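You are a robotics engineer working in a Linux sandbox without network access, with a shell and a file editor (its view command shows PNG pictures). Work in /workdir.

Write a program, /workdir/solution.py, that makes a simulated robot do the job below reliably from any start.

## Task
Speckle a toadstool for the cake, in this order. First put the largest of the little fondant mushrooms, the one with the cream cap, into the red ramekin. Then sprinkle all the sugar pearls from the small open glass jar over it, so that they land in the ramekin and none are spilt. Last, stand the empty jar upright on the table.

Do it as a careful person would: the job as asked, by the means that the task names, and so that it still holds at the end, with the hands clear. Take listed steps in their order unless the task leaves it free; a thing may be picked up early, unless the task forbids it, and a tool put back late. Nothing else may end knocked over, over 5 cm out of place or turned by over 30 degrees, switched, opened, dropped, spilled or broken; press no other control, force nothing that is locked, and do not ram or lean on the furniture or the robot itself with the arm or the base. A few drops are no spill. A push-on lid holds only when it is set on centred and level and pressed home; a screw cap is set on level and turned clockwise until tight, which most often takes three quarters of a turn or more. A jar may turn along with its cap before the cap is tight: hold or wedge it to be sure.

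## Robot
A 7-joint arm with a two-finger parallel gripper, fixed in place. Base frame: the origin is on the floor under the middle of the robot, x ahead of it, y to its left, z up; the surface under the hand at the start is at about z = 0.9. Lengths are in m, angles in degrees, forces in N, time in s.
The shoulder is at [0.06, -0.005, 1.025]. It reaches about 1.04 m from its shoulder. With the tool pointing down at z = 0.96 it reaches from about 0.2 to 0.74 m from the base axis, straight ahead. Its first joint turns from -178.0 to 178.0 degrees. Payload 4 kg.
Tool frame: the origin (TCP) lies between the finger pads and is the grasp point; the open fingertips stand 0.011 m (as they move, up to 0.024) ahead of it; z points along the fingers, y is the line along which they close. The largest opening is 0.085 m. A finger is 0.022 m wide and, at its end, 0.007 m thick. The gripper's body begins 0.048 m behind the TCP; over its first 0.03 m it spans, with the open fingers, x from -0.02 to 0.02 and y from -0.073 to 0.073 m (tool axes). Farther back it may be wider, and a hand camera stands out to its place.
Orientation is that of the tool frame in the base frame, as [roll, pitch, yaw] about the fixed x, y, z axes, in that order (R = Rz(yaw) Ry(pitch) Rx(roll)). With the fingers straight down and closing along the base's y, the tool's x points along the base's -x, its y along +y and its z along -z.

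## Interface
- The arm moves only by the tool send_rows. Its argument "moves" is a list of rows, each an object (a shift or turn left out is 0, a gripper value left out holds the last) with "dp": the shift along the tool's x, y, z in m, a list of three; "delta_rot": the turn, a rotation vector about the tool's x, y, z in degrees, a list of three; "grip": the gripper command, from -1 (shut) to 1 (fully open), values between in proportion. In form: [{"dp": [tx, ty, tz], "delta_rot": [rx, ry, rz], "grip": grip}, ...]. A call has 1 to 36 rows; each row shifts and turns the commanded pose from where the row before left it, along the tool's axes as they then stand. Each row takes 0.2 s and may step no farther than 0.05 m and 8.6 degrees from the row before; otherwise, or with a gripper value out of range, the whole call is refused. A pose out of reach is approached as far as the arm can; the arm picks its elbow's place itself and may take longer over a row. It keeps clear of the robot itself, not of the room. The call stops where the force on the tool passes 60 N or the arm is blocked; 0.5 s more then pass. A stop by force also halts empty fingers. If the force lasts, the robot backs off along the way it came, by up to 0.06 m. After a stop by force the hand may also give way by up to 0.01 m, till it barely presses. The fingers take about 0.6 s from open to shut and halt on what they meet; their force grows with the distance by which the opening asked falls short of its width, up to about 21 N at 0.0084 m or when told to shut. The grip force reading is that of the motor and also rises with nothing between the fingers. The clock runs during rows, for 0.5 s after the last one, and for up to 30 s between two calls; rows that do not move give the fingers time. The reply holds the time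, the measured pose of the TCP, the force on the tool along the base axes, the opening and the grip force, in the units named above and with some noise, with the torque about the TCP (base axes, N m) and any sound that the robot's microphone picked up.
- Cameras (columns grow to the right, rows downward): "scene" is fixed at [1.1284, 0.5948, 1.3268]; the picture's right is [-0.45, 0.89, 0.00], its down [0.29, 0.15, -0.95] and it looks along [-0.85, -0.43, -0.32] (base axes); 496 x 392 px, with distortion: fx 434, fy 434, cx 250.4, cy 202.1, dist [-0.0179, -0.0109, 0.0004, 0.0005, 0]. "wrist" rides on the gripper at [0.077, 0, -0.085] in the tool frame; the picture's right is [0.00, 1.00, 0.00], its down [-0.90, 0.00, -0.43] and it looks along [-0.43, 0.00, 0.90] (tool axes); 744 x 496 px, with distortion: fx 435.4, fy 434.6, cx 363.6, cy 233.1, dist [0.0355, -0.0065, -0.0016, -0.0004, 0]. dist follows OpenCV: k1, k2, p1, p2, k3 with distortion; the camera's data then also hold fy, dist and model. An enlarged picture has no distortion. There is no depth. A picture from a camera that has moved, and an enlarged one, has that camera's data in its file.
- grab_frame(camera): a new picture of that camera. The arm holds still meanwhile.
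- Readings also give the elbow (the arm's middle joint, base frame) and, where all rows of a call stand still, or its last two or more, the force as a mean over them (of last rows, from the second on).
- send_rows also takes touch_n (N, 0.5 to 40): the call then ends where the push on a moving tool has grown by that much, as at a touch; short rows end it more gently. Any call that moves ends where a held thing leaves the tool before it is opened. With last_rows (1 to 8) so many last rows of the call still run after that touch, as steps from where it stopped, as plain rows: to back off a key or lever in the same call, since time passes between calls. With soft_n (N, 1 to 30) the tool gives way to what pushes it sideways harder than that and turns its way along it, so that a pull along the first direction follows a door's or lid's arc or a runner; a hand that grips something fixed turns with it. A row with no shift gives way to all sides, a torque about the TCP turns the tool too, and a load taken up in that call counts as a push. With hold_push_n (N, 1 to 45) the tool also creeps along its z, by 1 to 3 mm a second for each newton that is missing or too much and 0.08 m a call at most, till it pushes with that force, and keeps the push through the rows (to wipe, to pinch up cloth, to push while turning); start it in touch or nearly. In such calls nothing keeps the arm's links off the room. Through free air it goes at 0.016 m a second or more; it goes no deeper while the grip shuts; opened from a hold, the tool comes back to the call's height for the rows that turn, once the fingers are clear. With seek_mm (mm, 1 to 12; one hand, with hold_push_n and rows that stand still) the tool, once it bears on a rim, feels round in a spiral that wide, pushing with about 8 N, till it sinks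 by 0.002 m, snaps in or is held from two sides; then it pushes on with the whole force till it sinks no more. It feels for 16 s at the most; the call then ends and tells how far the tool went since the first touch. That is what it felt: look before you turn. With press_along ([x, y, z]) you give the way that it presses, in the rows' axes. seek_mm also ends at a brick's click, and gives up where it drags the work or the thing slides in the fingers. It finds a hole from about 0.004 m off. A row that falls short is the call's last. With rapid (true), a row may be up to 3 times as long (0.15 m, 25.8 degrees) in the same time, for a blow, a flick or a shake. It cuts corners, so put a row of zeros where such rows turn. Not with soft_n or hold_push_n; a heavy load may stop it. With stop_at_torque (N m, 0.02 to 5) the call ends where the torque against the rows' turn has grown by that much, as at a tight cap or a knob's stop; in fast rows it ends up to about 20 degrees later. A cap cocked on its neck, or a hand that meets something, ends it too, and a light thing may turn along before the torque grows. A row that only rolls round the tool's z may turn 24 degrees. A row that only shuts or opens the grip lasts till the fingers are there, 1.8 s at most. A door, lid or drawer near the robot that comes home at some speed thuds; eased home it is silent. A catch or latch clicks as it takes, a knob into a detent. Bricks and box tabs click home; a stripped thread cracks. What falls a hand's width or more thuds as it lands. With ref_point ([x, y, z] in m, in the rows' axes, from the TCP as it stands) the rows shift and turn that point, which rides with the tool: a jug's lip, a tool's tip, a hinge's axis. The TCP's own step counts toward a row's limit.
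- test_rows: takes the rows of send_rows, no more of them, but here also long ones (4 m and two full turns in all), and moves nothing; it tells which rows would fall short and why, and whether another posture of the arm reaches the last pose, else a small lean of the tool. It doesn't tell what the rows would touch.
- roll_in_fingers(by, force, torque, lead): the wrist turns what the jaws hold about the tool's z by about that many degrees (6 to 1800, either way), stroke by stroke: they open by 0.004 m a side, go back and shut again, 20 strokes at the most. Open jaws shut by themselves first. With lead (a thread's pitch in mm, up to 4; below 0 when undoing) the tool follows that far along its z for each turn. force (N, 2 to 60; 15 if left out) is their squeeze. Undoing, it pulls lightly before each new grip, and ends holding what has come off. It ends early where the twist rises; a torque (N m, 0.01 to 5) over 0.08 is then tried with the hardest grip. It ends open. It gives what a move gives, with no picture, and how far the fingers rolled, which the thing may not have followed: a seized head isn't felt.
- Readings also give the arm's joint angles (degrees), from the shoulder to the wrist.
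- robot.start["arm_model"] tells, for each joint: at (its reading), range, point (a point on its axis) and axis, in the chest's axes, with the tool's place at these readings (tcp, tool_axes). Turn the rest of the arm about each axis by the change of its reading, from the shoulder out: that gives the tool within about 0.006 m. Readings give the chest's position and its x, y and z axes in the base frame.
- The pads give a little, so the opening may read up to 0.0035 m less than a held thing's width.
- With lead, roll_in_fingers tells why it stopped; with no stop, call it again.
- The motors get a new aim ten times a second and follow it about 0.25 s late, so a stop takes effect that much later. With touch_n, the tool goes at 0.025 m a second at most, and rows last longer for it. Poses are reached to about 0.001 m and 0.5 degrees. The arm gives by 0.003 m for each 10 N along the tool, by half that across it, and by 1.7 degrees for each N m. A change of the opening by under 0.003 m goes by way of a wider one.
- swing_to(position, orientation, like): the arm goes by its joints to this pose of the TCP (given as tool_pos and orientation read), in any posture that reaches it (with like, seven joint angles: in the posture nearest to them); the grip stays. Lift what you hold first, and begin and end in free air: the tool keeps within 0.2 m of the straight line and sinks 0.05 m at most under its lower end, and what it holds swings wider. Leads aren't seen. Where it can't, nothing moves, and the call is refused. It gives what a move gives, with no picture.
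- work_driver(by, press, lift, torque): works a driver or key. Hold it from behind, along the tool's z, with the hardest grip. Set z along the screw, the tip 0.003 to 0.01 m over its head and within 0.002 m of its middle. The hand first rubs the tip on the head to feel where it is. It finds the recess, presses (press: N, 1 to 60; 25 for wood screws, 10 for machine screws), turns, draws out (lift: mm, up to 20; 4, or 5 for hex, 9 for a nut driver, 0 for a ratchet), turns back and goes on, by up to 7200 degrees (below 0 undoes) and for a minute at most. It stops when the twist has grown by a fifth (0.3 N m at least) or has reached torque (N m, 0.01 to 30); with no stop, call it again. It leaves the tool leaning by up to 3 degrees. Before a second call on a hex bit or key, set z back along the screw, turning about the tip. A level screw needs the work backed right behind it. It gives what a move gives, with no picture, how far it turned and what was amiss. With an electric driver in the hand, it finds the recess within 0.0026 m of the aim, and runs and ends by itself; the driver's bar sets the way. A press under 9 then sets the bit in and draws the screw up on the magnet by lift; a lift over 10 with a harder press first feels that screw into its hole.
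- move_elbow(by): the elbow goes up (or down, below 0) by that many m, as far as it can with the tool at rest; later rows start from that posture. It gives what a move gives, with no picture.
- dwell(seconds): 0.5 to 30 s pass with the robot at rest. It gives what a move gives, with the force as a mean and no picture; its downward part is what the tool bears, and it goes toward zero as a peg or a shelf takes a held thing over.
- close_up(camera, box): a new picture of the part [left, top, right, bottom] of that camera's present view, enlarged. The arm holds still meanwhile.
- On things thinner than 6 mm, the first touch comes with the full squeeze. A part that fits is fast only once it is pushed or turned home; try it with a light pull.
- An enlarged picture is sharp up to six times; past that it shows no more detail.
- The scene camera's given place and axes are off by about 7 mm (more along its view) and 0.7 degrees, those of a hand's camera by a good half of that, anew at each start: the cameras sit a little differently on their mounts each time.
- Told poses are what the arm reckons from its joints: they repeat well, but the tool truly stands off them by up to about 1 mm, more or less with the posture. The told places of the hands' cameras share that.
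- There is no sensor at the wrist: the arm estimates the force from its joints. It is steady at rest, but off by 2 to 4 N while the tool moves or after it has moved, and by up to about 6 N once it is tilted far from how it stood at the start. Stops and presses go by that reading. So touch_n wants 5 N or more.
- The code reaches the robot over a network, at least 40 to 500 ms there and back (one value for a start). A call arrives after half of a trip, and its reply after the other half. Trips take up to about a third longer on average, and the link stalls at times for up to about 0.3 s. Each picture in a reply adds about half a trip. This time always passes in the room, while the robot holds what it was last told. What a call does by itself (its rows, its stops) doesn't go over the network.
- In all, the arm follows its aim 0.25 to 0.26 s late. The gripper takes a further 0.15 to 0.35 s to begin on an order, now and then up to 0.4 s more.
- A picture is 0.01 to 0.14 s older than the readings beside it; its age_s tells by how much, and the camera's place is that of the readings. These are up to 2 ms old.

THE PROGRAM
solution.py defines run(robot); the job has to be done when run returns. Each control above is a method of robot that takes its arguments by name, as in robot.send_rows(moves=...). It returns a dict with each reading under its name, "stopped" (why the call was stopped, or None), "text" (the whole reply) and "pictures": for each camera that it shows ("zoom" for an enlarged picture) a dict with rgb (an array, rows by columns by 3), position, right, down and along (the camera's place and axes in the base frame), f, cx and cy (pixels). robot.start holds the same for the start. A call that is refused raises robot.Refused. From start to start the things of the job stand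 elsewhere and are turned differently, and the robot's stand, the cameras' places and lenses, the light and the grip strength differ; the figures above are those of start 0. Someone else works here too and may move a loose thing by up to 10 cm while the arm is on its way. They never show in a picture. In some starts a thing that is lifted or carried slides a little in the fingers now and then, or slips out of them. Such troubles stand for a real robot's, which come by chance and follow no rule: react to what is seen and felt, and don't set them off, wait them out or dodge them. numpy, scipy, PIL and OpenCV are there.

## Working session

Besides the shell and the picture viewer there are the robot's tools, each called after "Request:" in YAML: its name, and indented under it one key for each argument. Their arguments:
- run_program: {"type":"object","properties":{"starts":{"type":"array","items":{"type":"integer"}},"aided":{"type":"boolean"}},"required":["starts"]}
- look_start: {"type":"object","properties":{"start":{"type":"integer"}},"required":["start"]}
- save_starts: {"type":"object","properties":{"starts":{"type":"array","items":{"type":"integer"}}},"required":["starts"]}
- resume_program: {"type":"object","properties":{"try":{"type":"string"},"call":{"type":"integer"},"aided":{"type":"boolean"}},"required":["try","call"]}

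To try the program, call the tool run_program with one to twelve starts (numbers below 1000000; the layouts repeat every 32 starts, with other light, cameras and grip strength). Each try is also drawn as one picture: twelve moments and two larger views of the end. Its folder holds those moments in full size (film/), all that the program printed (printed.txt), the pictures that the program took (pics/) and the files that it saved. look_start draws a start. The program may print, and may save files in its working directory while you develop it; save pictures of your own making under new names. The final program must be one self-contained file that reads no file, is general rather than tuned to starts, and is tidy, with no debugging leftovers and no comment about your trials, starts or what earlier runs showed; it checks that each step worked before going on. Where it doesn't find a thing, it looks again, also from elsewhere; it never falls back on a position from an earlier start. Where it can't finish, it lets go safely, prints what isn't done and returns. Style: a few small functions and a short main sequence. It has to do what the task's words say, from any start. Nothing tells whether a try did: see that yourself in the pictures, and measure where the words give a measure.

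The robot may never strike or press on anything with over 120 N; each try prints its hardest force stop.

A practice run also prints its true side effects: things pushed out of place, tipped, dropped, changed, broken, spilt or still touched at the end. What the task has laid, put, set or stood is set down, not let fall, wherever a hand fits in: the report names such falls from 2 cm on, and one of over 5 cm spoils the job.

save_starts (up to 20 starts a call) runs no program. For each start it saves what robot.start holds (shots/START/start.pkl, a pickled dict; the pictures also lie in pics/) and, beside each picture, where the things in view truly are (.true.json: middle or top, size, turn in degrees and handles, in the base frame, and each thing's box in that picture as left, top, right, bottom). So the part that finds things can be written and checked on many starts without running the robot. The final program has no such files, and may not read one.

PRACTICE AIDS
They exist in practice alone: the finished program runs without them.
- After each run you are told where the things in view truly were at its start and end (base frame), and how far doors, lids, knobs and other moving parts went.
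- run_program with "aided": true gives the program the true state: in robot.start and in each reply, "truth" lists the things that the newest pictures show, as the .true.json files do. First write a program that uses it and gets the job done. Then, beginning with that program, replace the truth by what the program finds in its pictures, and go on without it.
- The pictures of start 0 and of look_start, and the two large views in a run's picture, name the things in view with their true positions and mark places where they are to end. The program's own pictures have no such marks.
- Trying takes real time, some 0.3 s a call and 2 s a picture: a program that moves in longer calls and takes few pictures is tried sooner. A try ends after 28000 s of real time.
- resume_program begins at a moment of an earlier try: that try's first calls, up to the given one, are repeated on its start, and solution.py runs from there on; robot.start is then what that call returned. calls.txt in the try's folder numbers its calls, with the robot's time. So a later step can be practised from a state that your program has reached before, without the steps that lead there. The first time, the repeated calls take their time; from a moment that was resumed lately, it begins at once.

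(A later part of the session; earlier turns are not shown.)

```bash
cd /workdir && ls && cat aided.py && cat lg.py && cat mo.py && cat lib0.py
```

```text
aided.py
h.py
k.py
k2.py
lg.py
lib0.py
mo.py
mont.py
pics
runs
shots
solution.py
start0
t1.py
tab.py
v
import numpy as np, cv2, pickle
from scipy.spatial.transform import Rotation as Rot
TABLE=0.9; SH=np.array([0.06,0,0]); UP=np.array([0,0,1.]); CAM=np.array([0.077,0,-0.085])
LOG=[]
import builtins
_f=open('trace.txt','w')
def print(*a): builtins.print(*a,file=_f,flush=True)
def unit(a): return np.array([np.cos(np.radians(a)),np.sin(np.radians(a)),0])
def bearing(p): return np.degrees(np.arctan2(p[1],p[0]-SH[0]))
def reach(p): return np.hypot(p[1],p[0]-SH[0])
def wrap(a): return (a+180)%360-180
def hand(az,dip):
    return Rot.from_euler('ZY',[az,90+dip],degrees=True).as_matrix()@np.diag([-1,-1,1.])
def rows_between(poses,step,turn):
    rows=[]
    for (p0,R0),(p1,R1) in zip(poses,poses[1:]):
        w=Rot.from_matrix(R0.T@R1).as_rotvec(degrees=True)
        n=int(max(1,np.ceil(np.linalg.norm(p1-p0)/step),np.ceil(np.linalg.norm(w)/turn)))
        for i in range(n):
            R=R0@Rot.from_rotvec(w*i/n,degrees=True).as_matrix()
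            rows.append(dict(dp=(R.T@(p1-p0)/n).tolist(),delta_rot=(w/n).tolist()))
    return rows
class Arm:
    def __init__(s,robot): s.robot=robot; s.now=robot.start; s.T={}; s.note(robot.start)
    def note(s,r):
        for t in r['truth']:
            if t['name']=='fondant mushroom' and t['size'][0]<0.033: continue
            if t['name'] in('fondant mushroom','ramekin','open jar of sugar pearls'):
                o=s.T.get(t['name'])
                if o and (np.linalg.norm(np.subtract(o['centre'],t['centre']))>0.0015): print('   TRUTH',t['name'],t['centre'],t['yaw'],t['tilt'])
                s.T[t['name']]=t
    @property
    def pose(s): return np.array(s.now['tool_pos']),Rot.from_euler('xyz',s.now['orientation'],degrees=True).as_matrix()
    def say(s,w):
        r=s.now; print(w,r['t'],r['tool_pos'],np.round(r['joint angles']).astype(int).tolist(),'el',r['elbow'][2],'op',r['opening'],r['grip_force'],r['ft_force'],r['stopped'] or '',[l for l in r['text'].splitlines() if 'sound' in l or 'reach' in l or 'heard' in l] or '')
    def move(s,*poses,step=0.04,turn=8,**kw):
        rows=rows_between([s.pose,*poses],step,turn)
        for i in range(0,len(rows),36):
            s.now=s.robot.send_rows(moves=rows[i:i+36],**kw); s.say('move')
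            if s.now['stopped']: return False
        return True
    def swing(s,p,R,like):
        s.now=s.robot.swing_to(position=p.tolist(),orientation=Rot.from_matrix(R).as_euler('xyz',degrees=True).tolist(),like=[float(x) for x in like]); s.say('swing')
    def grip(s,w):
        s.now=s.robot.send_rows(moves=[dict(grip=float(np.clip(2*w/0.085-1,-1,1)))]); s.say('grip')
    def look(s,tag):
        r=s.robot.grab_frame(camera='wrist'); s.note(r)
        v=dict(r['pictures']['wrist']); LOG.append(dict(tag=tag,view=v,pose=s.pose,opening=s.now['opening'],truth=dict(s.T))); print('look',tag)
        return v
    def at(s,n): return np.array(s.T[n]['centre'])
M,K,J='fondant mushroom','ramekin','open jar of sugar pearls'
def cam_pose(eye,az,dip):
    R=hand(az,dip-25.5); return eye-R@CAM,R
def survey(a):
    for i,(az,rad,dip) in enumerate([(40,0.36,95),(0,0.36,95),(-40,0.36,95),(-35,0.52,70),(0,0.52,70),(35,0.52,70)]):
        p,R=cam_pose(SH+rad*unit(az)+UP*(TABLE+0.38),az,dip)
        if i==0: a.swing(p,R,[az,0,0,90,0,60,0])
        else: a.move((p,R),step=0.045)
        a.look('survey')
def mushroom(a):
    for n in range(3):
        c=a.at(M); cap=a.T[M]['yaw']+180
        h=cap if abs(wrap(cap-bearing(c)))<=90 else cap+180
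        R=hand(h,90); g=np.r_[c[:2],TABLE+0.026]-0.0105*unit(cap)
        a.move((g+0.07*UP,R)); a.look('mushroom')
        if np.linalg.norm(a.at(M)-c)<0.003: break
    a.grip(0.026)
    a.move((g+0.015*UP,R),step=0.02); a.move((g,R),step=0.005)
    a.grip(0.0077); a.look('mgrip')
    a.move((g+0.1*UP,R),step=0.015); a.look('mheld')
    if a.at(M)[2]<TABLE+0.05: return False
    for n in range(3):
        k=a.at(K); Rk=hand(bearing(k),np.interp(reach(k),[0.6,0.8],[90,65]))
        off=R.T@(np.r_[c[:2],TABLE+0.0]-g)
        t=np.r_[k[:2],TABLE+0.011]-Rk@off
        ok=a.move((t-0.085*Rk[:,2],Rk),step=0.03); a.look('over')
        if not ok: return False
        if np.linalg.norm(a.at(K)-k)<0.003: break
    a.move((t,Rk),step=0.01)
    a.grip(0.02); a.move((t-0.085*Rk[:,2],Rk),step=0.02); a.look('mplaced'); a.grip(0.085)
    return True
AL=28; H=0.056
def pour_pose(k,psi,phi,th):
    T=Rot.from_rotvec(th*unit(psi+90),degrees=True).as_matrix()
    lip=np.r_[k[:2],TABLE+np.interp(th,[60,90,110,120,130],[0.095,0.066,0.06,0.062,0.07])]-0.012*unit(psi)
    return lip-T@(0.025*unit(psi)+(0.085-H)*UP),T@hand(psi+phi,AL)
def jar(a):
    j=a.at(J); p,R=a.pose; a.move((p+0.03*UP,R),(SH+min(reach(p),0.55)*unit(bearing(p))+UP*(TABLE+0.25),hand(bearing(p),70)))
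    s=1 if bearing(j)<30 or reach(j)<0.6 else -1
    for n in range(3):
        j=a.at(J)
        h=bearing(j)+s*np.interp(reach(j),[0.2,0.5,0.8],[105,80,45]); R=hand(h,AL); g=np.r_[j[:2],TABLE+H]
        hi=g-0.14*R[:,2]+0.08*UP
        if n==0: a.swing(hi,R,[bearing(hi-0.3*R[:,2])-15*s,45,-25*s,100,-30*s,80,140*s])
        else: a.move((hi,R))
        a.look('jar1')
        if np.linalg.norm(a.at(J)-j)>0.003: continue
        a.move((g-0.08*R[:,2],R)); a.look('jar2')
        if np.linalg.norm(a.at(J)-j)<0.003: break
    a.move((g,R),step=0.015); a.grip(0); a.look('jgrip')
    if not a.move((g+0.06*UP,R),step=0.01): a.look('jlost'); return False
    a.look('jheld')
    k=a.at(K); psi=bearing(k)+s*108; phi=-s*np.interp(reach(k),[0.5,0.65,0.75,0.83],[0,15,30,45])
    Rc=hand(bearing(k)+s*np.interp(reach(k),[0.2,0.5,0.8],[105,80,45]),AL); pc=np.r_[k[:2],TABLE+H+0.06]-0.08*unit(psi)
    if not a.move((pc,Rc),step=0.025,turn=4): a.look('jlost'); return False
    a.move(pour_pose(k,psi,phi,65),step=0.015,turn=4); a.look('jpre')
    k=a.at(K)
    a.move(*[pour_pose(k,psi,phi,t) for t in (75,90)],step=0.01,turn=3)
    a.move(*[pour_pose(k,psi,phi,t) for t in (100,110,120,126)],step=0.01,turn=1)
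    a.robot.dwell(seconds=1.5); a.look('jpoured')
    a.move(*[pour_pose(k,psi,phi,t) for t in (110,90,65)],(pc,Rc),step=0.02,turn=6)
    a.move((g+0.06*UP,R),step=0.03,turn=5); a.look('jempty')
    a.move((g+0.012*UP,R),step=0.012); a.move((g-0.004*UP,R),step=0.003,touch_n=6); a.look('jdown')
    a.grip(0.085); p,R=a.pose; a.move((p-0.08*R[:,2],R),step=0.02); a.look('jstood')
    k=a.at(K); p,R=a.pose; a.move((np.r_[p[:2],TABLE+0.25],R))
    a.swing(*cam_pose(np.r_[k[:2],TABLE+0.3]-0.08*unit(bearing(k)),bearing(k),75),[bearing(k),20,0,80,0,50,0]); a.look('end')
    return True
def run(robot):
    a=Arm(robot)
    try:
        survey(a)
        for i in range(3):
            if mushroom(a): break
            a.grip(0.085); a.look('mlost')
        for i in range(3):
            if jar(a): break
            a.grip(0.085); p,R=a.pose; a.move((p-0.05*R[:,2]+0.05*UP,R)); a.look('jlost2')
    finally:
        for l in LOG: l['view']['rgb']=cv2.imencode('.png',l['view']['rgb'])[1]
        pickle.dump(LOG,open('log.pkl','wb'))
import pickle,cv2,numpy as np,sys,glob
def load(run):
    L=pickle.load(open(f'runs/{run}/log.pkl','rb'))
    for l in L: l['view']['rgb']=cv2.imdecode(l['view']['rgb'],1)
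    return L
def mont(ims,labels,cols,w,out='v/a.png'):
    o=[]
    for a,t in zip(ims,labels):
        if a.ndim==2: a=np.dstack([a]*3)
        h=int(w*ims[0].shape[0]/ims[0].shape[1]); a=cv2.resize(np.ascontiguousarray(a[...,::-1]),(w,h),interpolation=cv2.INTER_AREA); cv2.putText(a,str(t),(3,14),0,0.45,(0,255,255),1); o.append(a)
    while len(o)%cols: o.append(o[0]*0)
    cv2.imwrite(out,np.vstack([np.hstack(o[i:i+cols]) for i in range(0,len(o),cols)]))
if __name__=='__main__':
    L=load(sys.argv[1]); tags=sys.argv[2:]
    L=[l for l in L if not tags or l['tag'] in tags]
    mont([l['view']['rgb'] for l in L],[l['tag'] for l in L],5,372)
import sys,cv2,numpy as np
# mo.py out cols width files...
out,cols,w=sys.argv[1],int(sys.argv[2]),int(sys.argv[3]); fs=sys.argv[4:]
ims=[]
for f in fs:
    a=cv2.imread(f); h=int(w*2/3)
    s=min(w/a.shape[1],h/a.shape[0]); a=cv2.resize(a,None,fx=s,fy=s,interpolation=cv2.INTER_AREA if s<1 else cv2.INTER_CUBIC)
    b=np.zeros((h,w,3),np.uint8); b[:a.shape[0],:a.shape[1]]=a[:h,:w]
    cv2.putText(b,'/'.join(f.split('/')[-3::2]).replace('.png',''),(3,14),0,0.45,(0,255,255),1); ims.append(b)
while len(ims)%cols: ims.append(ims[0]*0)
cv2.imwrite(out,np.vstack([np.hstack(ims[i:i+cols]) for i in range(0,len(ims),cols)]))
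import numpy as np, cv2, pickle
from scipy.spatial.transform import Rotation as Rot

def pose(r):
    return np.array(r['tool_pos'],float), Rot.from_euler('xyz',r['orientation'],degrees=True).as_matrix()

def frame(az, dip):
    """tool z points toward azimuth az, dip below horizontal; camera on top."""
    a,d=np.radians([az,dip])
    z=np.array([np.cos(a)*np.cos(d),np.sin(a)*np.cos(d),-np.sin(d)])
    x=np.array([np.cos(a)*np.sin(d),np.sin(a)*np.sin(d),np.cos(d)])
    return np.column_stack([x,np.cross(z,x),z])

def rows_to(p0,R0,p1,R1,step=0.04,turn=8.0):
    w=Rot.from_matrix(R0.T@R1).as_rotvec()
    n=int(max(1,np.ceil(np.linalg.norm(p1-p0)/step),np.ceil(np.degrees(np.linalg.norm(w))/turn)))
    rows=[];R=R0
    for i in range(n):
        rows.append(dict(dp=(R.T@(p1-p0)/n).tolist(),delta_rot=np.degrees(w/n).tolist()))
        R=R@Rot.from_rotvec(w/n).as_matrix()
    return rows

class Arm:
    def __init__(s,robot): s.r=robot; s.last=robot.start
    def go(s,p,R,step=0.04,turn=8.0,**kw):
        rows=rows_to(*pose(s.last),np.array(p,float),R,step,turn)
        for i in range(0,len(rows),36):
            s.last=s.r.send_rows(moves=rows[i:i+36],**kw)
        q,Q=pose(s.last)
        print('go',np.round(p,3),'err',np.round((q-p)*1000,1),round(np.degrees(Rot.from_matrix(Q.T@R).magnitude()),2),s.last['stopped'],s.last['joint angles'],s.last['ft_force'])
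        return s.last
    def grip(s,g,n=1):
        s.last=s.r.send_rows(moves=[dict(grip=g)]*n); print('grip',g,s.last['opening'],s.last['grip_force']); return s.last

class Kin:
    def __init__(s,start):
        m=start['arm_model']; s.at=np.radians(m['at']); s.lo,s.hi=np.radians(m['range']).T
        s.pt=np.array(m['point'])+start['chest position']; s.ax=np.array(m['axis']); s.ax/=np.linalg.norm(s.ax,axis=1)[:,None]
        s.tcp=np.array(m['tcp'])+start['chest position']; s.R=Rot.from_matrix(np.array(m['tool_axes']).T).as_matrix()
    def fk(s,q):
        Rs=Rot.from_rotvec(s.ax*(q-s.at)[:,None]).as_matrix()
        R=np.eye(3);t=np.zeros(3);P=[];A=[]
        for Ri,p,a in zip(Rs,s.pt,s.ax):
            P.append(R@p+t);A.append(R@a)
            t=t+R@(p-Ri@p);R=R@Ri
        return R@s.tcp+t,R@s.R,np.array(P),np.array(A)
    def ik(s,p,R,q,n=60):
        q=np.array(q,float)
        for i in range(n):
            x,Q,P,A=s.fk(q)
            e=np.r_[p-x,0.3*Rot.from_matrix(R@Q.T).as_rotvec()]
            J=np.vstack([np.cross(A,x-P).T,0.3*A.T])
            Ji=J.T@np.linalg.inv(J@J.T+1e-4*np.eye(6))
            u=(2*q-s.lo-s.hi)/(s.hi-s.lo)
            g=-0.3*u**7+0.5*np.r_[np.cross(A[:3],P[3]-P[:3])[:,2],0,0,0,0]
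            d=Ji@e+(g-Ji@J@g)*(i<n-6)
            q=np.clip(q+d*min(1,0.3/np.abs(d).max()),s.lo,s.hi)
        return q,np.linalg.norm(e),np.degrees(np.minimum(q-s.lo,s.hi-q)).min(),P[3]

def rot(axis,deg): return Rot.from_rotvec(np.radians(deg)*np.array(axis,float)).as_matrix()
def pour_pose(lip,psi,phi,theta,alpha,up,rm=0.025):
    """jar tilted theta toward azimuth psi; tool heading is psi+phi when upright; up: mouth above TCP."""
    T=rot([-np.sin(np.radians(psi)),np.cos(np.radians(psi)),0],theta)
    return lip-T@np.array([rm*np.cos(np.radians(psi)),rm*np.sin(np.radians(psi)),up]),T@frame(psi+phi,alpha)
```

```bash
cd /workdir && cat solution.py && ls runs runs/009* | head -80
```

```text
import numpy as np, cv2, pickle
from scipy.spatial.transform import Rotation as Rot
TABLE=0.9; SH=np.array([0.06,0,0]); UP=np.array([0,0,1.]); CAM=np.array([0.077,0,-0.085])
LOG=[]
import builtins
_f=open('trace.txt','w')
def print(*a): builtins.print(*a,file=_f,flush=True)
def unit(a): return np.array([np.cos(np.radians(a)),np.sin(np.radians(a)),0])
def bearing(p): return np.degrees(np.arctan2(p[1],p[0]-SH[0]))
def reach(p): return np.hypot(p[1],p[0]-SH[0])
def wrap(a): return (a+180)%360-180
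def hand(az,dip):
    return Rot.from_euler('ZY',[az,90+dip],degrees=True).as_matrix()@np.diag([-1,-1,1.])
def rows_between(poses,step,turn):
    rows=[]
    for (p0,R0),(p1,R1) in zip(poses,poses[1:]):
        w=Rot.from_matrix(R0.T@R1).as_rotvec(degrees=True)
        n=int(max(1,np.ceil(np.linalg.norm(p1-p0)/step),np.ceil(np.linalg.norm(w)/turn)))
        for i in range(n):
            R=R0@Rot.from_rotvec(w*i/n,degrees=True).as_matrix()
            rows.append(dict(dp=(R.T@(p1-p0)/n).tolist(),delta_rot=(w/n).tolist()))
    return rows
class Arm:
    def __init__(s,robot): s.robot=robot; s.now=robot.start; s.T={}; s.note(robot.start)
    def note(s,r):
        for t in r['truth']:
            if t['name']=='fondant mushroom' and t['size'][0]<0.033: continue
            if t['name'] in('fondant mushroom','ramekin','open jar of sugar pearls'):
                o=s.T.get(t['name'])
                if o and (np.linalg.norm(np.subtract(o['centre'],t['centre']))>0.0015): print('   TRUTH',t['name'],t['centre'],t['yaw'],t['tilt'])
                s.T[t['name']]=t
    @property
    def pose(s): return np.array(s.now['tool_pos']),Rot.from_euler('xyz',s.now['orientation'],degrees=True).as_matrix()
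    def say(s,w):
        r=s.now; print(w,r['t'],r['tool_pos'],np.round(r['joint angles']).astype(int).tolist(),'el',r['elbow'][2],'op',r['opening'],r['grip_force'],r['ft_force'],r['stopped'] or '',[l for l in r['text'].splitlines() if 'sound' in l or 'reach' in l or 'heard' in l] or '')
    def move(s,*poses,step=0.04,turn=8,**kw):
        rows=rows_between([s.pose,*poses],step,turn)
        for i in range(0,len(rows),36):
            s.now=s.robot.send_rows(moves=rows[i:i+36],**kw); s.say('move')
            if s.now['stopped']: return False
        return True
    def swing(s,p,R,like):
        s.now=s.robot.swing_to(position=p.tolist(),orientation=Rot.from_matrix(R).as_euler('xyz',degrees=True).tolist(),like=[float(x) for x in like]); s.say('swing')
    def grip(s,w):
        s.now=s.robot.send_rows(moves=[dict(grip=float(np.clip(2*w/0.085-1,-1,1)))]); s.say('grip')
    def look(s,tag):
        r=s.robot.grab_frame(camera='wrist'); s.note(r)
        v=dict(r['pictures']['wrist']); LOG.append(dict(tag=tag,view=v,pose=s.pose,opening=s.now['opening'],truth=dict(s.T))); print('look',tag)
        return v
    def at(s,n): return np.array(s.T[n]['centre'])
M,K,J='fondant mushroom','ramekin','open jar of sugar pearls'
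def cam_pose(eye,az,dip):
    R=hand(az,dip-25.5); return eye-R@CAM,R
def survey(a):
    for i,(az,rad,dip) in enumerate([(40,0.36,95),(0,0.36,95),(-40,0.36,95),(-35,0.52,70),(0,0.52,70),(35,0.52,70)]):
        p,R=cam_pose(SH+rad*unit(az)+UP*(TABLE+0.38),az,dip)
        if i==0: a.swing(p,R,[az,0,0,90,0,60,0])
        else: a.move((p,R),step=0.045)
        a.look('survey')
def mushroom(a):
    for n in range(3):
        c=a.at(M); cap=a.T[M]['yaw']+180
        h=cap if abs(wrap(cap-bearing(c)))<=90 else cap+180
        R=hand(h,90); g=np.r_[c[:2],TABLE+0.026]-0.0105*unit(cap)
        a.move((g+0.07*UP,R)); a.look('mushroom')
        if np.linalg.norm(a.at(M)-c)<0.003: break
    a.grip(0.026)
    a.move((g+0.015*UP,R),step=0.02); a.move((g,R),step=0.005)
    a.grip(0.0077); a.look('mgrip')
    a.move((g+0.1*UP,R),step=0.015); a.look('mheld')
    if a.at(M)[2]<TABLE+0.05: return False
    for n in range(3):
        k=a.at(K); Rk=hand(bearing(k),np.interp(reach(k),[0.6,0.8],[90,65]))
        off=R.T@(np.r_[c[:2],TABLE+0.0]-g)
        t=np.r_[k[:2],TABLE+0.011]-Rk@off
        ok=a.move((t-0.085*Rk[:,2],Rk),step=0.03); a.look('over')
        if not ok: return False
        if np.linalg.norm(a.at(K)-k)<0.003: break
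    a.move((t,Rk),step=0.01)
    a.grip(0.02); a.move((t-0.085*Rk[:,2],Rk),step=0.02); a.look('mplaced'); a.grip(0.085)
    return True
AL=28; H=0.056
def pour_pose(k,psi,phi,th):
    T=Rot.from_rotvec(th*unit(psi+90),degrees=True).as_matrix()
    lip=np.r_[k[:2],TABLE+np.interp(th,[60,90,110,120,130],[0.095,0.066,0.06,0.062,0.07])]-0.012*unit(psi)
    return lip-T@(0.025*unit(psi)+(0.085-H)*UP),T@hand(psi+phi,AL)
def jar(a):
    j=a.at(J); p,R=a.pose; a.move((p+0.03*UP,R),(SH+min(reach(p),0.55)*unit(bearing(p))+UP*(TABLE+0.25),hand(bearing(p),70)))
    s=1 if bearing(j)<30 or reach(j)<0.6 else -1
    for n in range(3):
        j=a.at(J)
        h=bearing(j)+s*np.interp(reach(j),[0.2,0.5,0.8],[105,80,45]); R=hand(h,AL); g=np.r_[j[:2],TABLE+H]
        hi=g-0.14*R[:,2]+0.08*UP
        if n==0: a.swing(hi,R,[bearing(hi-0.3*R[:,2])-15*s,45,-25*s,100,-30*s,80,140*s])
        else: a.move((hi,R))
        a.look('jar1')
        if np.linalg.norm(a.at(J)-j)>0.003: continue
        a.move((g-0.08*R[:,2],R)); a.look('jar2')
        if np.linalg.norm(a.at(J)-j)<0.003: break
    a.move((g,R),step=0.015); a.grip(0); a.look('jgrip')
    if not a.move((g+0.06*UP,R),step=0.01): a.look('jlost'); return False
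    a.look('jheld')
    k=a.at(K); psi=bearing(k)+s*108; phi=-s*np.interp(reach(k),[0.5,0.65,0.75,0.83],[0,15,30,45])
    Rc=hand(bearing(k)+s*np.interp(reach(k),[0.2,0.5,0.8],[105,80,45]),AL); pc=np.r_[k[:2],TABLE+H+0.06]-0.08*unit(psi)
    if not a.move((pc,Rc),step=0.025,turn=4): a.look('jlost'); return False
    a.move(pour_pose(k,psi,phi,65),step=0.015,turn=4); a.look('jpre')
    k=a.at(K)
    a.move(*[pour_pose(k,psi,phi,t) for t in (75,90)],step=0.01,turn=3)
    a.move(*[pour_pose(k,psi,phi,t) for t in (100,110,120,126)],step=0.01,turn=1)
    a.robot.dwell(seconds=1.5); a.look('jpoured')
    a.move(*[pour_pose(k,psi,phi,t) for t in (110,90,65)],(pc,Rc),step=0.02,turn=6)
    a.move((g+0.06*UP,R),step=0.03,turn=5); a.look('jempty')
    a.move((g+0.012*UP,R),step=0.012); a.move((g-0.004*UP,R),step=0.003,touch_n=6); a.look('jdown')
    a.grip(0.085); p,R=a.pose; a.move((p-0.08*R[:,2],R),step=0.02); a.look('jstood')
    k=a.at(K); p,R=a.pose; a.move((np.r_[p[:2],TABLE+0.25],R))
    a.swing(*cam_pose(np.r_[k[:2],TABLE+0.3]-0.08*unit(bearing(k)),bearing(k),75),[bearing(k),20,0,80,0,50,0]); a.look('end')
    return True
def run(robot):
    a=Arm(robot); a.say=lambda w:None
    j=a.at(J); s=1
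    h=bearing(j)+s*np.interp(reach(j),[0.2,0.5,0.8],[105,80,45]); R=hand(h,AL); g=np.r_[j[:2],TABLE+H]
    hi=g-0.14*R[:,2]+0.08*UP
    a.swing(hi,R,[bearing(hi-0.3*R[:,2])-15*s,45,-25*s,100,-30*s,80,140*s]); a.move((g-0.08*R[:,2],R)); a.look('x')
    def rel():
        a.note(a.now); p,Q=a.pose; d=a.at(J)-p; t=a.T[J]
        return f"[{d@unit(h)*1000:.0f} {d@unit(h+90)*1000:.0f} {d[2]*1000:.0f} y{t['yaw']:.0f} t{t['tilt']} o{a.now['opening']*1000:.1f} f{a.now['grip_force']:.0f}]"
    import builtins
    for n,(d,hh) in enumerate([(0,.056),(0,.056),(0,.056),(0.007,.056),(0.007,.056),(0.007,.056),(0,.044),(0,.044),(0,.044),(0,.056),(0,.056),(0,.056)]):
        if a.T[J]['tilt']>20: break
        g=np.r_[a.at(J)[:2],TABLE+hh]+d*unit(h)
        a.move((g-0.02*R[:,2],R),(g,R),step=0.015); a.grip(0); o=[rel()]
        for q,st in ((g+0.035*UP,0.01),(g+0.035*UP-0.1*unit(h),0.025),(g+0.035*UP,0.025)):
            ok=a.move((q,R),step=st); o.append(rel())
            if not ok: o.append('LOST '+a.now['stopped'][:18]); break
        if ok: a.move((g+0.01*UP,R),step=0.012); a.move((g-0.004*UP,R),step=0.003,touch_n=6)
        else: a.move((a.pose[0]+0.05*UP,R))
        a.grip(0.085); a.note(a.now)
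        if not ok: a.move((a.pose[0]-0.06*unit(h),R),(np.r_[a.at(J)[:2],TABLE+hh]-0.07*R[:,2],R))
        builtins.print(n,d,hh,*o)
runs:
003_start0
004_start0
005_start0
006_start0
007_start0
007_start3
008_start1
008_start10
008_start14
008_start17
008_start21
008_start22
008_start25
008_start28
008_start30
008_start31
008_start4
008_start5
009_start17
009_start31
009_start4

runs/009_start17:
calls.txt
film
film.png
pics
printed.txt
solution.py
trace.txt

runs/009_start31:
calls.txt
film
film.png
pics
printed.txt
solution.py
trace.txt

runs/009_start4:
calls.txt
film
film.png
pics
printed.txt
solution.py
trace.txt
```

```bash
cd /workdir && cat runs/009_start4/printed.txt runs/009_start31/printed.txt runs/009_start17/printed.txt | cut -c1-260; python3 lg.py 008_start10
```

```text
0 0 0.056 [-1 -0 -14 y-55 t0 o58.5 f20] [0 -0 -12 y-55 t0 o58.5 f20] [-0 -0 -13 y-58 t1 o57.5 f19] [0 -0 -13 y-58 t1 o57.5 f19]
1 0 0.056 [0 -0 -13 y-58 t0 o57.5 f20] [-0 -0 -14 y-58 t0 o57.5 f20] [1 -0 -13 y-57 t0 o57.5 f19] [0 0 -13 y-58 t1 o57.5 f20]
2 0 0.056 [0 -0 -13 y-58 t0 o57.5 f20] [0 0 -14 y-58 t0 o57.5 f20] [-1 -0 -17 y-58 t2 o57.5 f20] [-1 0 -17 y-58 t2 o57.5 f20]
3 0.007 0.056 [-6 -0 -13 y-58 t0 o58.0 f20] [-7 -0 -14 y-58 t0 o58.0 f20] [-6 0 -13 y-57 t0 o58.0 f19] [-6 -0 -14 y-58 t0 o58.0 f19]
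4 0.007 0.056 [-7 -0 -14 y-58 t0 o57.5 f20] [-5 -0 -35 y-58 t1 o58.0 f20] [-5 -1 -35 y-59 t1 o58.0 f20] [-5 -0 -35 y-58 t1 o58.0 f20]
5 0.007 0.056 [-8 -0 -13 y-58 t0 o57.5 f20] [-8 -0 -13 y-58 t0 o57.5 f20] [-8 0 -13 y-58 t0 o57.5 f20] [-7 -0 -14 y-58 t0 o57.5 f20]
6 0 0.044 [0 -0 -3 y-58 t0 o57.3 f19] [2 0 -28 y-59 t0 o58.0 f20] [2 -0 -27 y-59 t0 o58.0 f20] [2 -0 -30 y-59 t2 o58.0 f19]
7 0 0.044 [0 -0 -2 y-59 t0 o57.3 f20] [-0 0 -2 y-58 t0 o57.3 f19] [9 -0 -35 y-58 t7 o58.5 f20] [6 0 -35 y-59 t1 o58.5 f20]
8 0 0.044 [-0 -0 -2 y-59 t0 o57.3 f20] [-0 -0 -2 y-59 t0 o57.3 f20] [-0 -0 -1 y-59 t0 o57.3 f20] [-0 -0 -1 y-59 t0 o57.3 f19]
9 0 0.056 [0 -0 -13 y-59 t0 o57.5 f20] [2 -0 -33 y-58 t1 o58.0 f20] [2 0 -34 y-59 t2 o58.5 f20] [2 -1 -35 y-58 t2 o58.5 f19]
10 0 0.056 [-0 0 -14 y-59 t0 o57.5 f20] [-0 0 -13 y-58 t1 o57.5 f20] [-0 0 -14 y-58 t0 o57.5 f20] [0 0 -14 y-58 t1 o57.5 f20]
11 0 0.056 [0 -1 -14 y-58 t0 o57.5 f20] [1 0 -14 y-58 t0 o57.5 f20] [1 0 -13 y-58 t1 o57.5 f20] [1 -0 -14 y-58 t1 o57.5 f19]
0 0 0.056 [1 -1 -13 y54 t0 o58.9 f30] [2 -1 -14 y54 t0 o58.9 f30] [2 -0 -13 y54 t0 o58.9 f30] [2 -0 -13 y54 t0 o58.9 f29]
1 0 0.056 [0 -1 -13 y54 t0 o58.9 f30] [1 -0 -13 y54 t0 o58.9 f30] [0 -0 -14 y54 t1 o58.9 f30] [1 -0 -13 y54 t0 o58.9 f30]
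2 0 0.056 [-1 -0 -13 y53 t0 o58.3 f30] [-1 -1 -14 y53 t0 o58.3 f30] [-1 -0 -14 y51 t0 o58.3 f28] [-1 -0 -13 y51 t1 o58.3 f28]
3 0.007 0.056 [-7 -0 -13 y50 t0 o58.3 f29] [-7 -1 -50 y47 t0 o53.2 f26] [16 -4 -61 y10 t88 o0.0 f3] LOST stopped in row 5: 
0 0 0.056 [0 -0 -14 y-68 t0 o59.3 f30] [0 0 -14 y-68 t0 o59.3 f30] [-0 -0 -14 y-68 t0 o59.3 f30] [0 -0 -14 y-68 t0 o59.3 f30]
1 0 0.056 [0 -0 -14 y-68 t0 o59.3 f30] [0 -0 -14 y-69 t0 o59.3 f30] [1 1 -14 y-69 t0 o59.3 f30] [0 -0 -13 y-69 t0 o59.3 f29]
2 0 0.056 [1 -1 -13 y-68 t0 o58.9 f30] [0 0 -13 y-68 t0 o58.9 f30] [1 -0 -14 y-68 t1 o58.9 f30] [1 -0 -13 y-68 t0 o58.9 f30]
3 0.007 0.056 [-6 0 -14 y-67 t0 o58.9 f30] [-6 -1 -14 y-67 t1 o58.9 f30] [-7 -1 -13 y-68 t0 o58.9 f30] [-7 -0 -14 y-67 t1 o58.9 f30]
4 0.007 0.056 [-5 -1 -14 y-67 t0 o58.9 f30] [-6 0 -13 y-67 t0 o58.9 f29] [-5 -0 -14 y-67 t0 o58.9 f30] [-6 -0 -14 y-67 t0 o58.9 f29]
5 0.007 0.056 [-7 0 -14 y-67 t0 o58.9 f31] [-6 -0 -14 y-67 t1 o58.9 f30] [-7 0 -14 y-67 t0 o58.9 f30] [-7 0 -13 y-67 t0 o58.9 f29]
6 0 0.044 [-0 0 -1 y-67 t0 o58.5 f29] [-0 -0 -2 y-67 t1 o58.5 f30] [-0 0 -2 y-67 t1 o58.5 f30] [-0 -1 -2 y-67 t1 o58.5 f30]
7 0 0.044 [-1 -1 -2 y-67 t0 o58.5 f30] [-1 0 -2 y-67 t0 o58.5 f30] [-0 0 -2 y-67 t0 o58.5 f30] [-1 0 -2 y-67 t0 o58.5 f30]
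8 0 0.044 [-0 -0 -1 y-66 t0 o58.5 f30] [-1 -1 -2 y-66 t0 o58.5 f30] [-0 -0 -2 y-66 t0 o58.5 f30] [-0 0 -1 y-66 t0 o58.5 f30]
9 0 0.056 [0 -1 -13 y-66 t0 o58.9 f30] [-0 -0 -14 y-66 t0 o58.9 f30] [0 -0 -13 y-66 t0 o58.9 f30] [0 -0 -13 y-66 t0 o58.9 f30]
10 0 0.056 [-0 -0 -14 y-66 t0 o58.9 f30] [-1 -0 -14 y-66 t0 o58.9 f30] [0 0 -14 y-66 t0 o58.9 f30] [-1 -0 -14 y-66 t1 o58.9 f30]
11 0 0.056 [-1 -0 -14 y-66 t0 o58.9 f29] [-1 -0 -14 y-66 t1 o58.9 f30] [-0 -1 -14 y-66 t0 o58.9 f30] [-1 -1 -14 y-66 t0 o58.9 f30]
```

View /workdir/v/a.png

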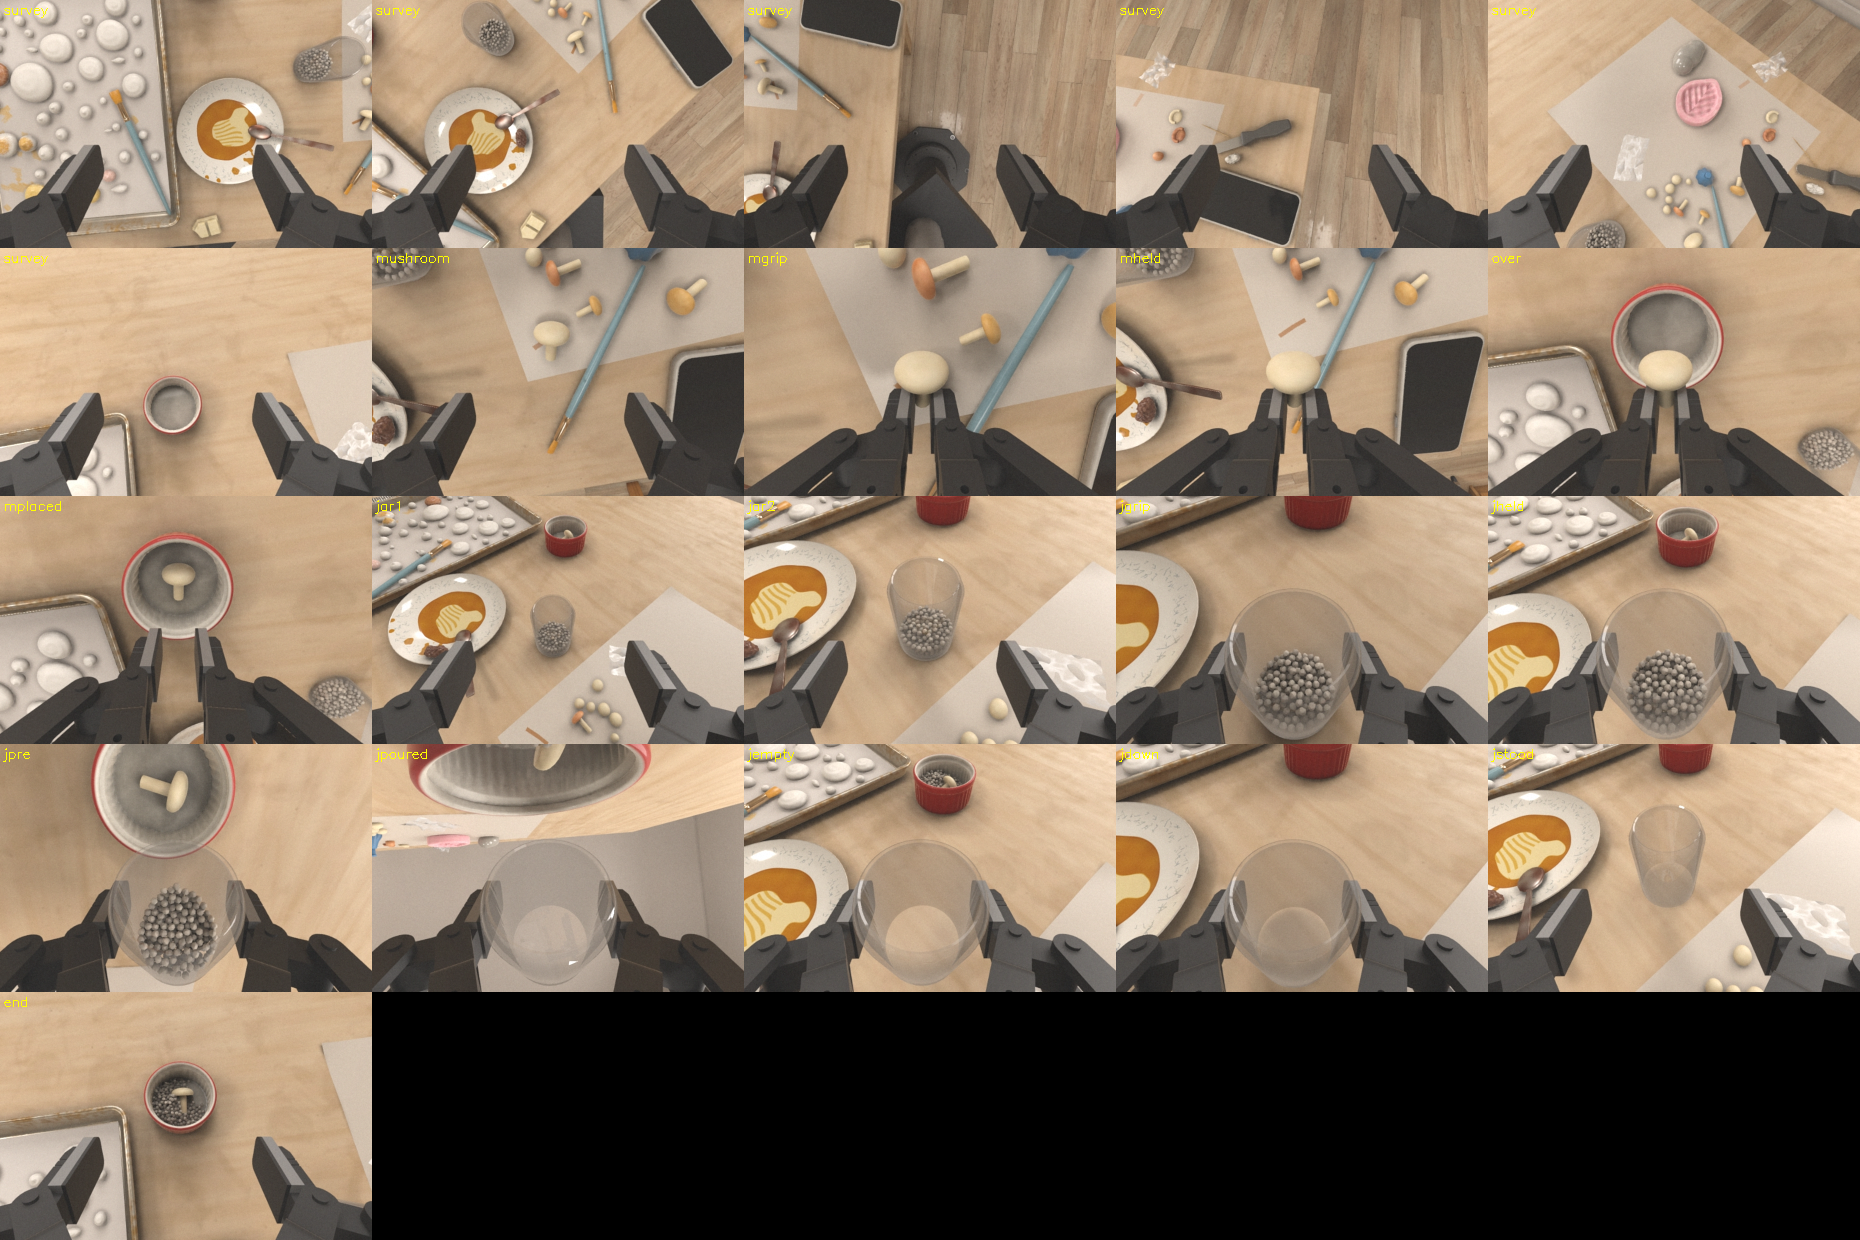

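```bash
cd /workdir && for r in 008_start4 008_start14 008_start31; do echo == $r; awk '/look jar2/{f=1} f' runs/$r/trace.txt | cut -c1-230 | head -24; done; cat tab.py | head -30
```

```text
== 008_start4
look jar2
move 56.5 [0.2763, 0.0731, 0.9563] [-57, 46, -50, 115, -13, 75, 134] el 1.321 op 0.0853 0.2 [0.1, 2.1, -0.4]  
grip 58.3 [0.2761, 0.073, 0.9562] [-58, 46, -50, 115, -13, 75, 134] el 1.3211 op 0.0585 19.5 [0.3, 1.8, -0.2]  
look jgrip
move 61.1 [0.276, 0.073, 1.0164] [-61, 39, -54, 112, -18, 84, 131] el 1.356 op 0.0 14.6 [0.7, 1.3, 0.1] stopped in row 6: the held thing left the tool; the commanded pose is now the measured one 
   TRUTH open jar of sugar pearls [0.275, 0.076, 0.942] -59.0 0
look jlost
grip 63.0 [0.276, 0.073, 1.0163] [-61, 39, -54, 112, -18, 84, 131] el 1.356 op 0.0848 0.1 [0.6, 1.3, -0.3]  
move 64.5 [0.2993, 0.0352, 1.0898] [-64, 35, -56, 99, -20, 100, 127] el 1.3719 op 0.0848 0.1 [1.5, 3.9, -0.8]  
look jlost2
move 69.0 [0.2997, 0.0352, 1.1499] [-90, -42, -27, 108, -38, 102, 66] el 1.3361 op 0.0848 0.1 [0.0, -1.3, 0.7]  
== 008_start14
look jar2
move 54.8 [0.403, -0.1965, 0.9563] [-94, 53, -50, 98, -21, 69, 121] el 1.2839 op 0.0851 0.0 [-3.8, -0.7, 0.6]  
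grip 56.7 [0.4028, -0.1966, 0.9567] [-94, 53, -50, 98, -21, 69, 121] el 1.2839 op 0.0581 23.0 [-3.3, -0.7, 0.6]  
look jgrip
move 58.7 [0.4032, -0.1974, 1.0155] [-96, 46, -52, 96, -24, 75, 117] el 1.3179 op 0.0581 22.6 [-3.9, 0.2, -1.5]  
   TRUTH open jar of sugar pearls [0.403, -0.197, 1.001] 35.0 0
look jheld
move 61.4 [0.5264, -0.0364, 1.0164] [-68, 49, -55, 92, -26, 65, 109] el 1.304 op 0.0 18.6 [-2.6, -0.8, 0.8] stopped in row 10: the held thing left the tool; the commanded pose is now the measured one 
   TRUTH open jar of sugar pearls [0.54, -0.119, 0.929] 66.0 88
look jlost
grip 63.2 [0.526, -0.038, 1.0162] [-69, 49, -55, 92, -26, 65, 109] el 1.3039 op 0.0851 0.0 [-2.4, -0.3, 0.7]  
move 64.4 [0.5127, -0.0801, 1.09] [-72, 45, -56, 83, -26, 78, 104] el 1.3281 op 0.0851 0.0 [-2.3, 0.3, -0.9]  
look jlost2
move 67.9 [0.5133, -0.0807, 1.1496] [-36, 7, -29, 84, 4, 69, -4] el 1.4432 op 0.0851 0.1 [-0.7, -0.1, -0.9]  
swing 74.1 [0.491, -0.2324, 1.1017] [-77, 50, -48, 64, -25, 95, 104] el 1.3 op 0.0851 0.1 [-2.3, 0.2, 0.4]  
look jar1
move 75.9 [0.5122, -0.1829, 0.9937] [-75, 54, -47, 80, -24, 77, 113] el 1.273 op 0.0851 0.0 [-3.1, 0.0, 0.7]  
look jar2
move 77.9 [0.5396, -0.1194, 0.9551] [-71, 56, -48, 88, -26, 65, 115] el 1.2639 op 0.0851 0.1 [-2.7, -1.3, 0.1]  
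grip 79.1 [0.5394, -0.1199, 0.9562] [-71, 56, -47, 88, -25, 65, 115] el 1.2661 op 0.0851 22.5 [-2.1, -2.0, 1.1]  
look jgrip
move 81.1 [0.5396, -0.1181, 1.0157] [-72, 50, -50, 86, -27, 69, 111] el 1.2982 op 0.0851 22.6 [-3.1, -0.6, -1.8]  
   TRUTH open jar of sugar pearls [0.541, -0.117, 0.988] 66.0 88
look jheld
== 008_start31
look jar2
move 61.6 [0.3248, -0.0056, 0.9556] [-70, 44, -42, 112, -20, 76, 138] el 1.332 op 0.0853 0.0 [0.0, -4.8, 1.2]  
grip 63.5 [0.3251, -0.0061, 0.9559] [-70, 44, -42, 112, -20, 76, 138] el 1.332 op 0.0589 29.8 [-0.4, -4.5, 0.3]  
look jgrip
move 66.8 [0.3249, -0.0059, 1.0164] [-72, 36, -45, 108, -23, 85, 134] el 1.3661 op 0.0 23.7 [0.5, -4.5, -0.1] stopped in row 7: the held thing left the tool; the commanded pose is now the measured one 
   TRUTH open jar of sugar pearls [0.32, -0.005, 0.942] 44.0 0
look jlost
grip 69.0 [0.3249, -0.0059, 1.0164] [-72, 37, -45, 108, -23, 85, 134] el 1.365 op 0.0853 0.1 [0.7, -4.9, 0.0]  
move 70.4 [0.3311, -0.0495, 1.0901] [-75, 33, -46, 96, -24, 100, 129] el 1.3812 op 0.0853 0.0 [0.6, -5.8, 1.1]  
look jlost2
move 75.1 [0.3317, -0.0496, 1.1498] [-113, -41, -34, 105, -41, 101, 63] el 1.34 op 0.0853 0.0 [-0.8, -0.1, -0.1]  
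swing 79.9 [0.3398, -0.127, 1.1014] [-81, 45, -57, 81, -15, 108, 119] el 1.327 op 0.0853 0.0 [0.1, -5.7, 0.4]  
look jar1
move 82.0 [0.3295, -0.0748, 0.9935] [-80, 50, -55, 99, -11, 88, 126] el 1.3021 op 0.0853 0.0 [2.1, -3.4, 0.0]  
look jar2
move 84.3 [0.32, -0.0051, 0.9559] [-78, 50, -55, 112, -12, 73, 127] el 1.2979 op 0.0853 0.0 [1.4, -6.3, -0.2]  
grip 86.2 [0.3202, -0.005, 0.9563] [-78, 50, -55, 112, -12, 73, 127] el 1.3009 op 0.0583 30.1 [0.2, -6.2, 0.8]  
   TRUTH open jar of sugar pearls [0.321, -0.004, 0.943] 44.0 0
look jgrip
move 88.7 [0.3208, -0.0053, 1.0162] [-80, 44, -60, 108, -16, 81, 124] el 1.334 op 0.0583 29.6 [-0.3, -4.8, -2.7]  
   TRUTH open jar of sugar pearls [0.321, -0.004, 1.002] 44.0 0
look jheld
move 92.1 [0.5212, 0.122, 1.0157] [-50, 50, -56, 93, -25, 62, 107] el 1.2989 op 0.0 23.7 [1.1, -5.9, 0.4] stopped in row 12: the held thing left the tool; the commanded pose is now the measured one 
   TRUTH open jar of sugar pearls [0.521, 0.062, 0.929] 97.0 88
import pickle, json, numpy as np,sys
for i in range(32):
    s=pickle.load(open(f'shots/{i}/start.pkl','rb'))
    t=json.load(open(f'shots/{i}/pics/000_scene.true.json'))['things']
    p=s['pictures']
    print(i,s['tool_pos'],s['orientation'],s['joint angles'],'cam',p['scene']['position'],p['scene']['f'],p['scene']['rgb'].shape,p['wrist']['f'],p['wrist']['rgb'].shape, s['chest position'])
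    for x in t:
        if any(k in x['name'] for k in ('mushroom','ramekin','jar','table')): print('    ',x['name'],x.get('centre',x.get('top')),x['size'],x['yaw'],x.get('tilt'),x.get('foot_top_z'),x.get('box'))
```

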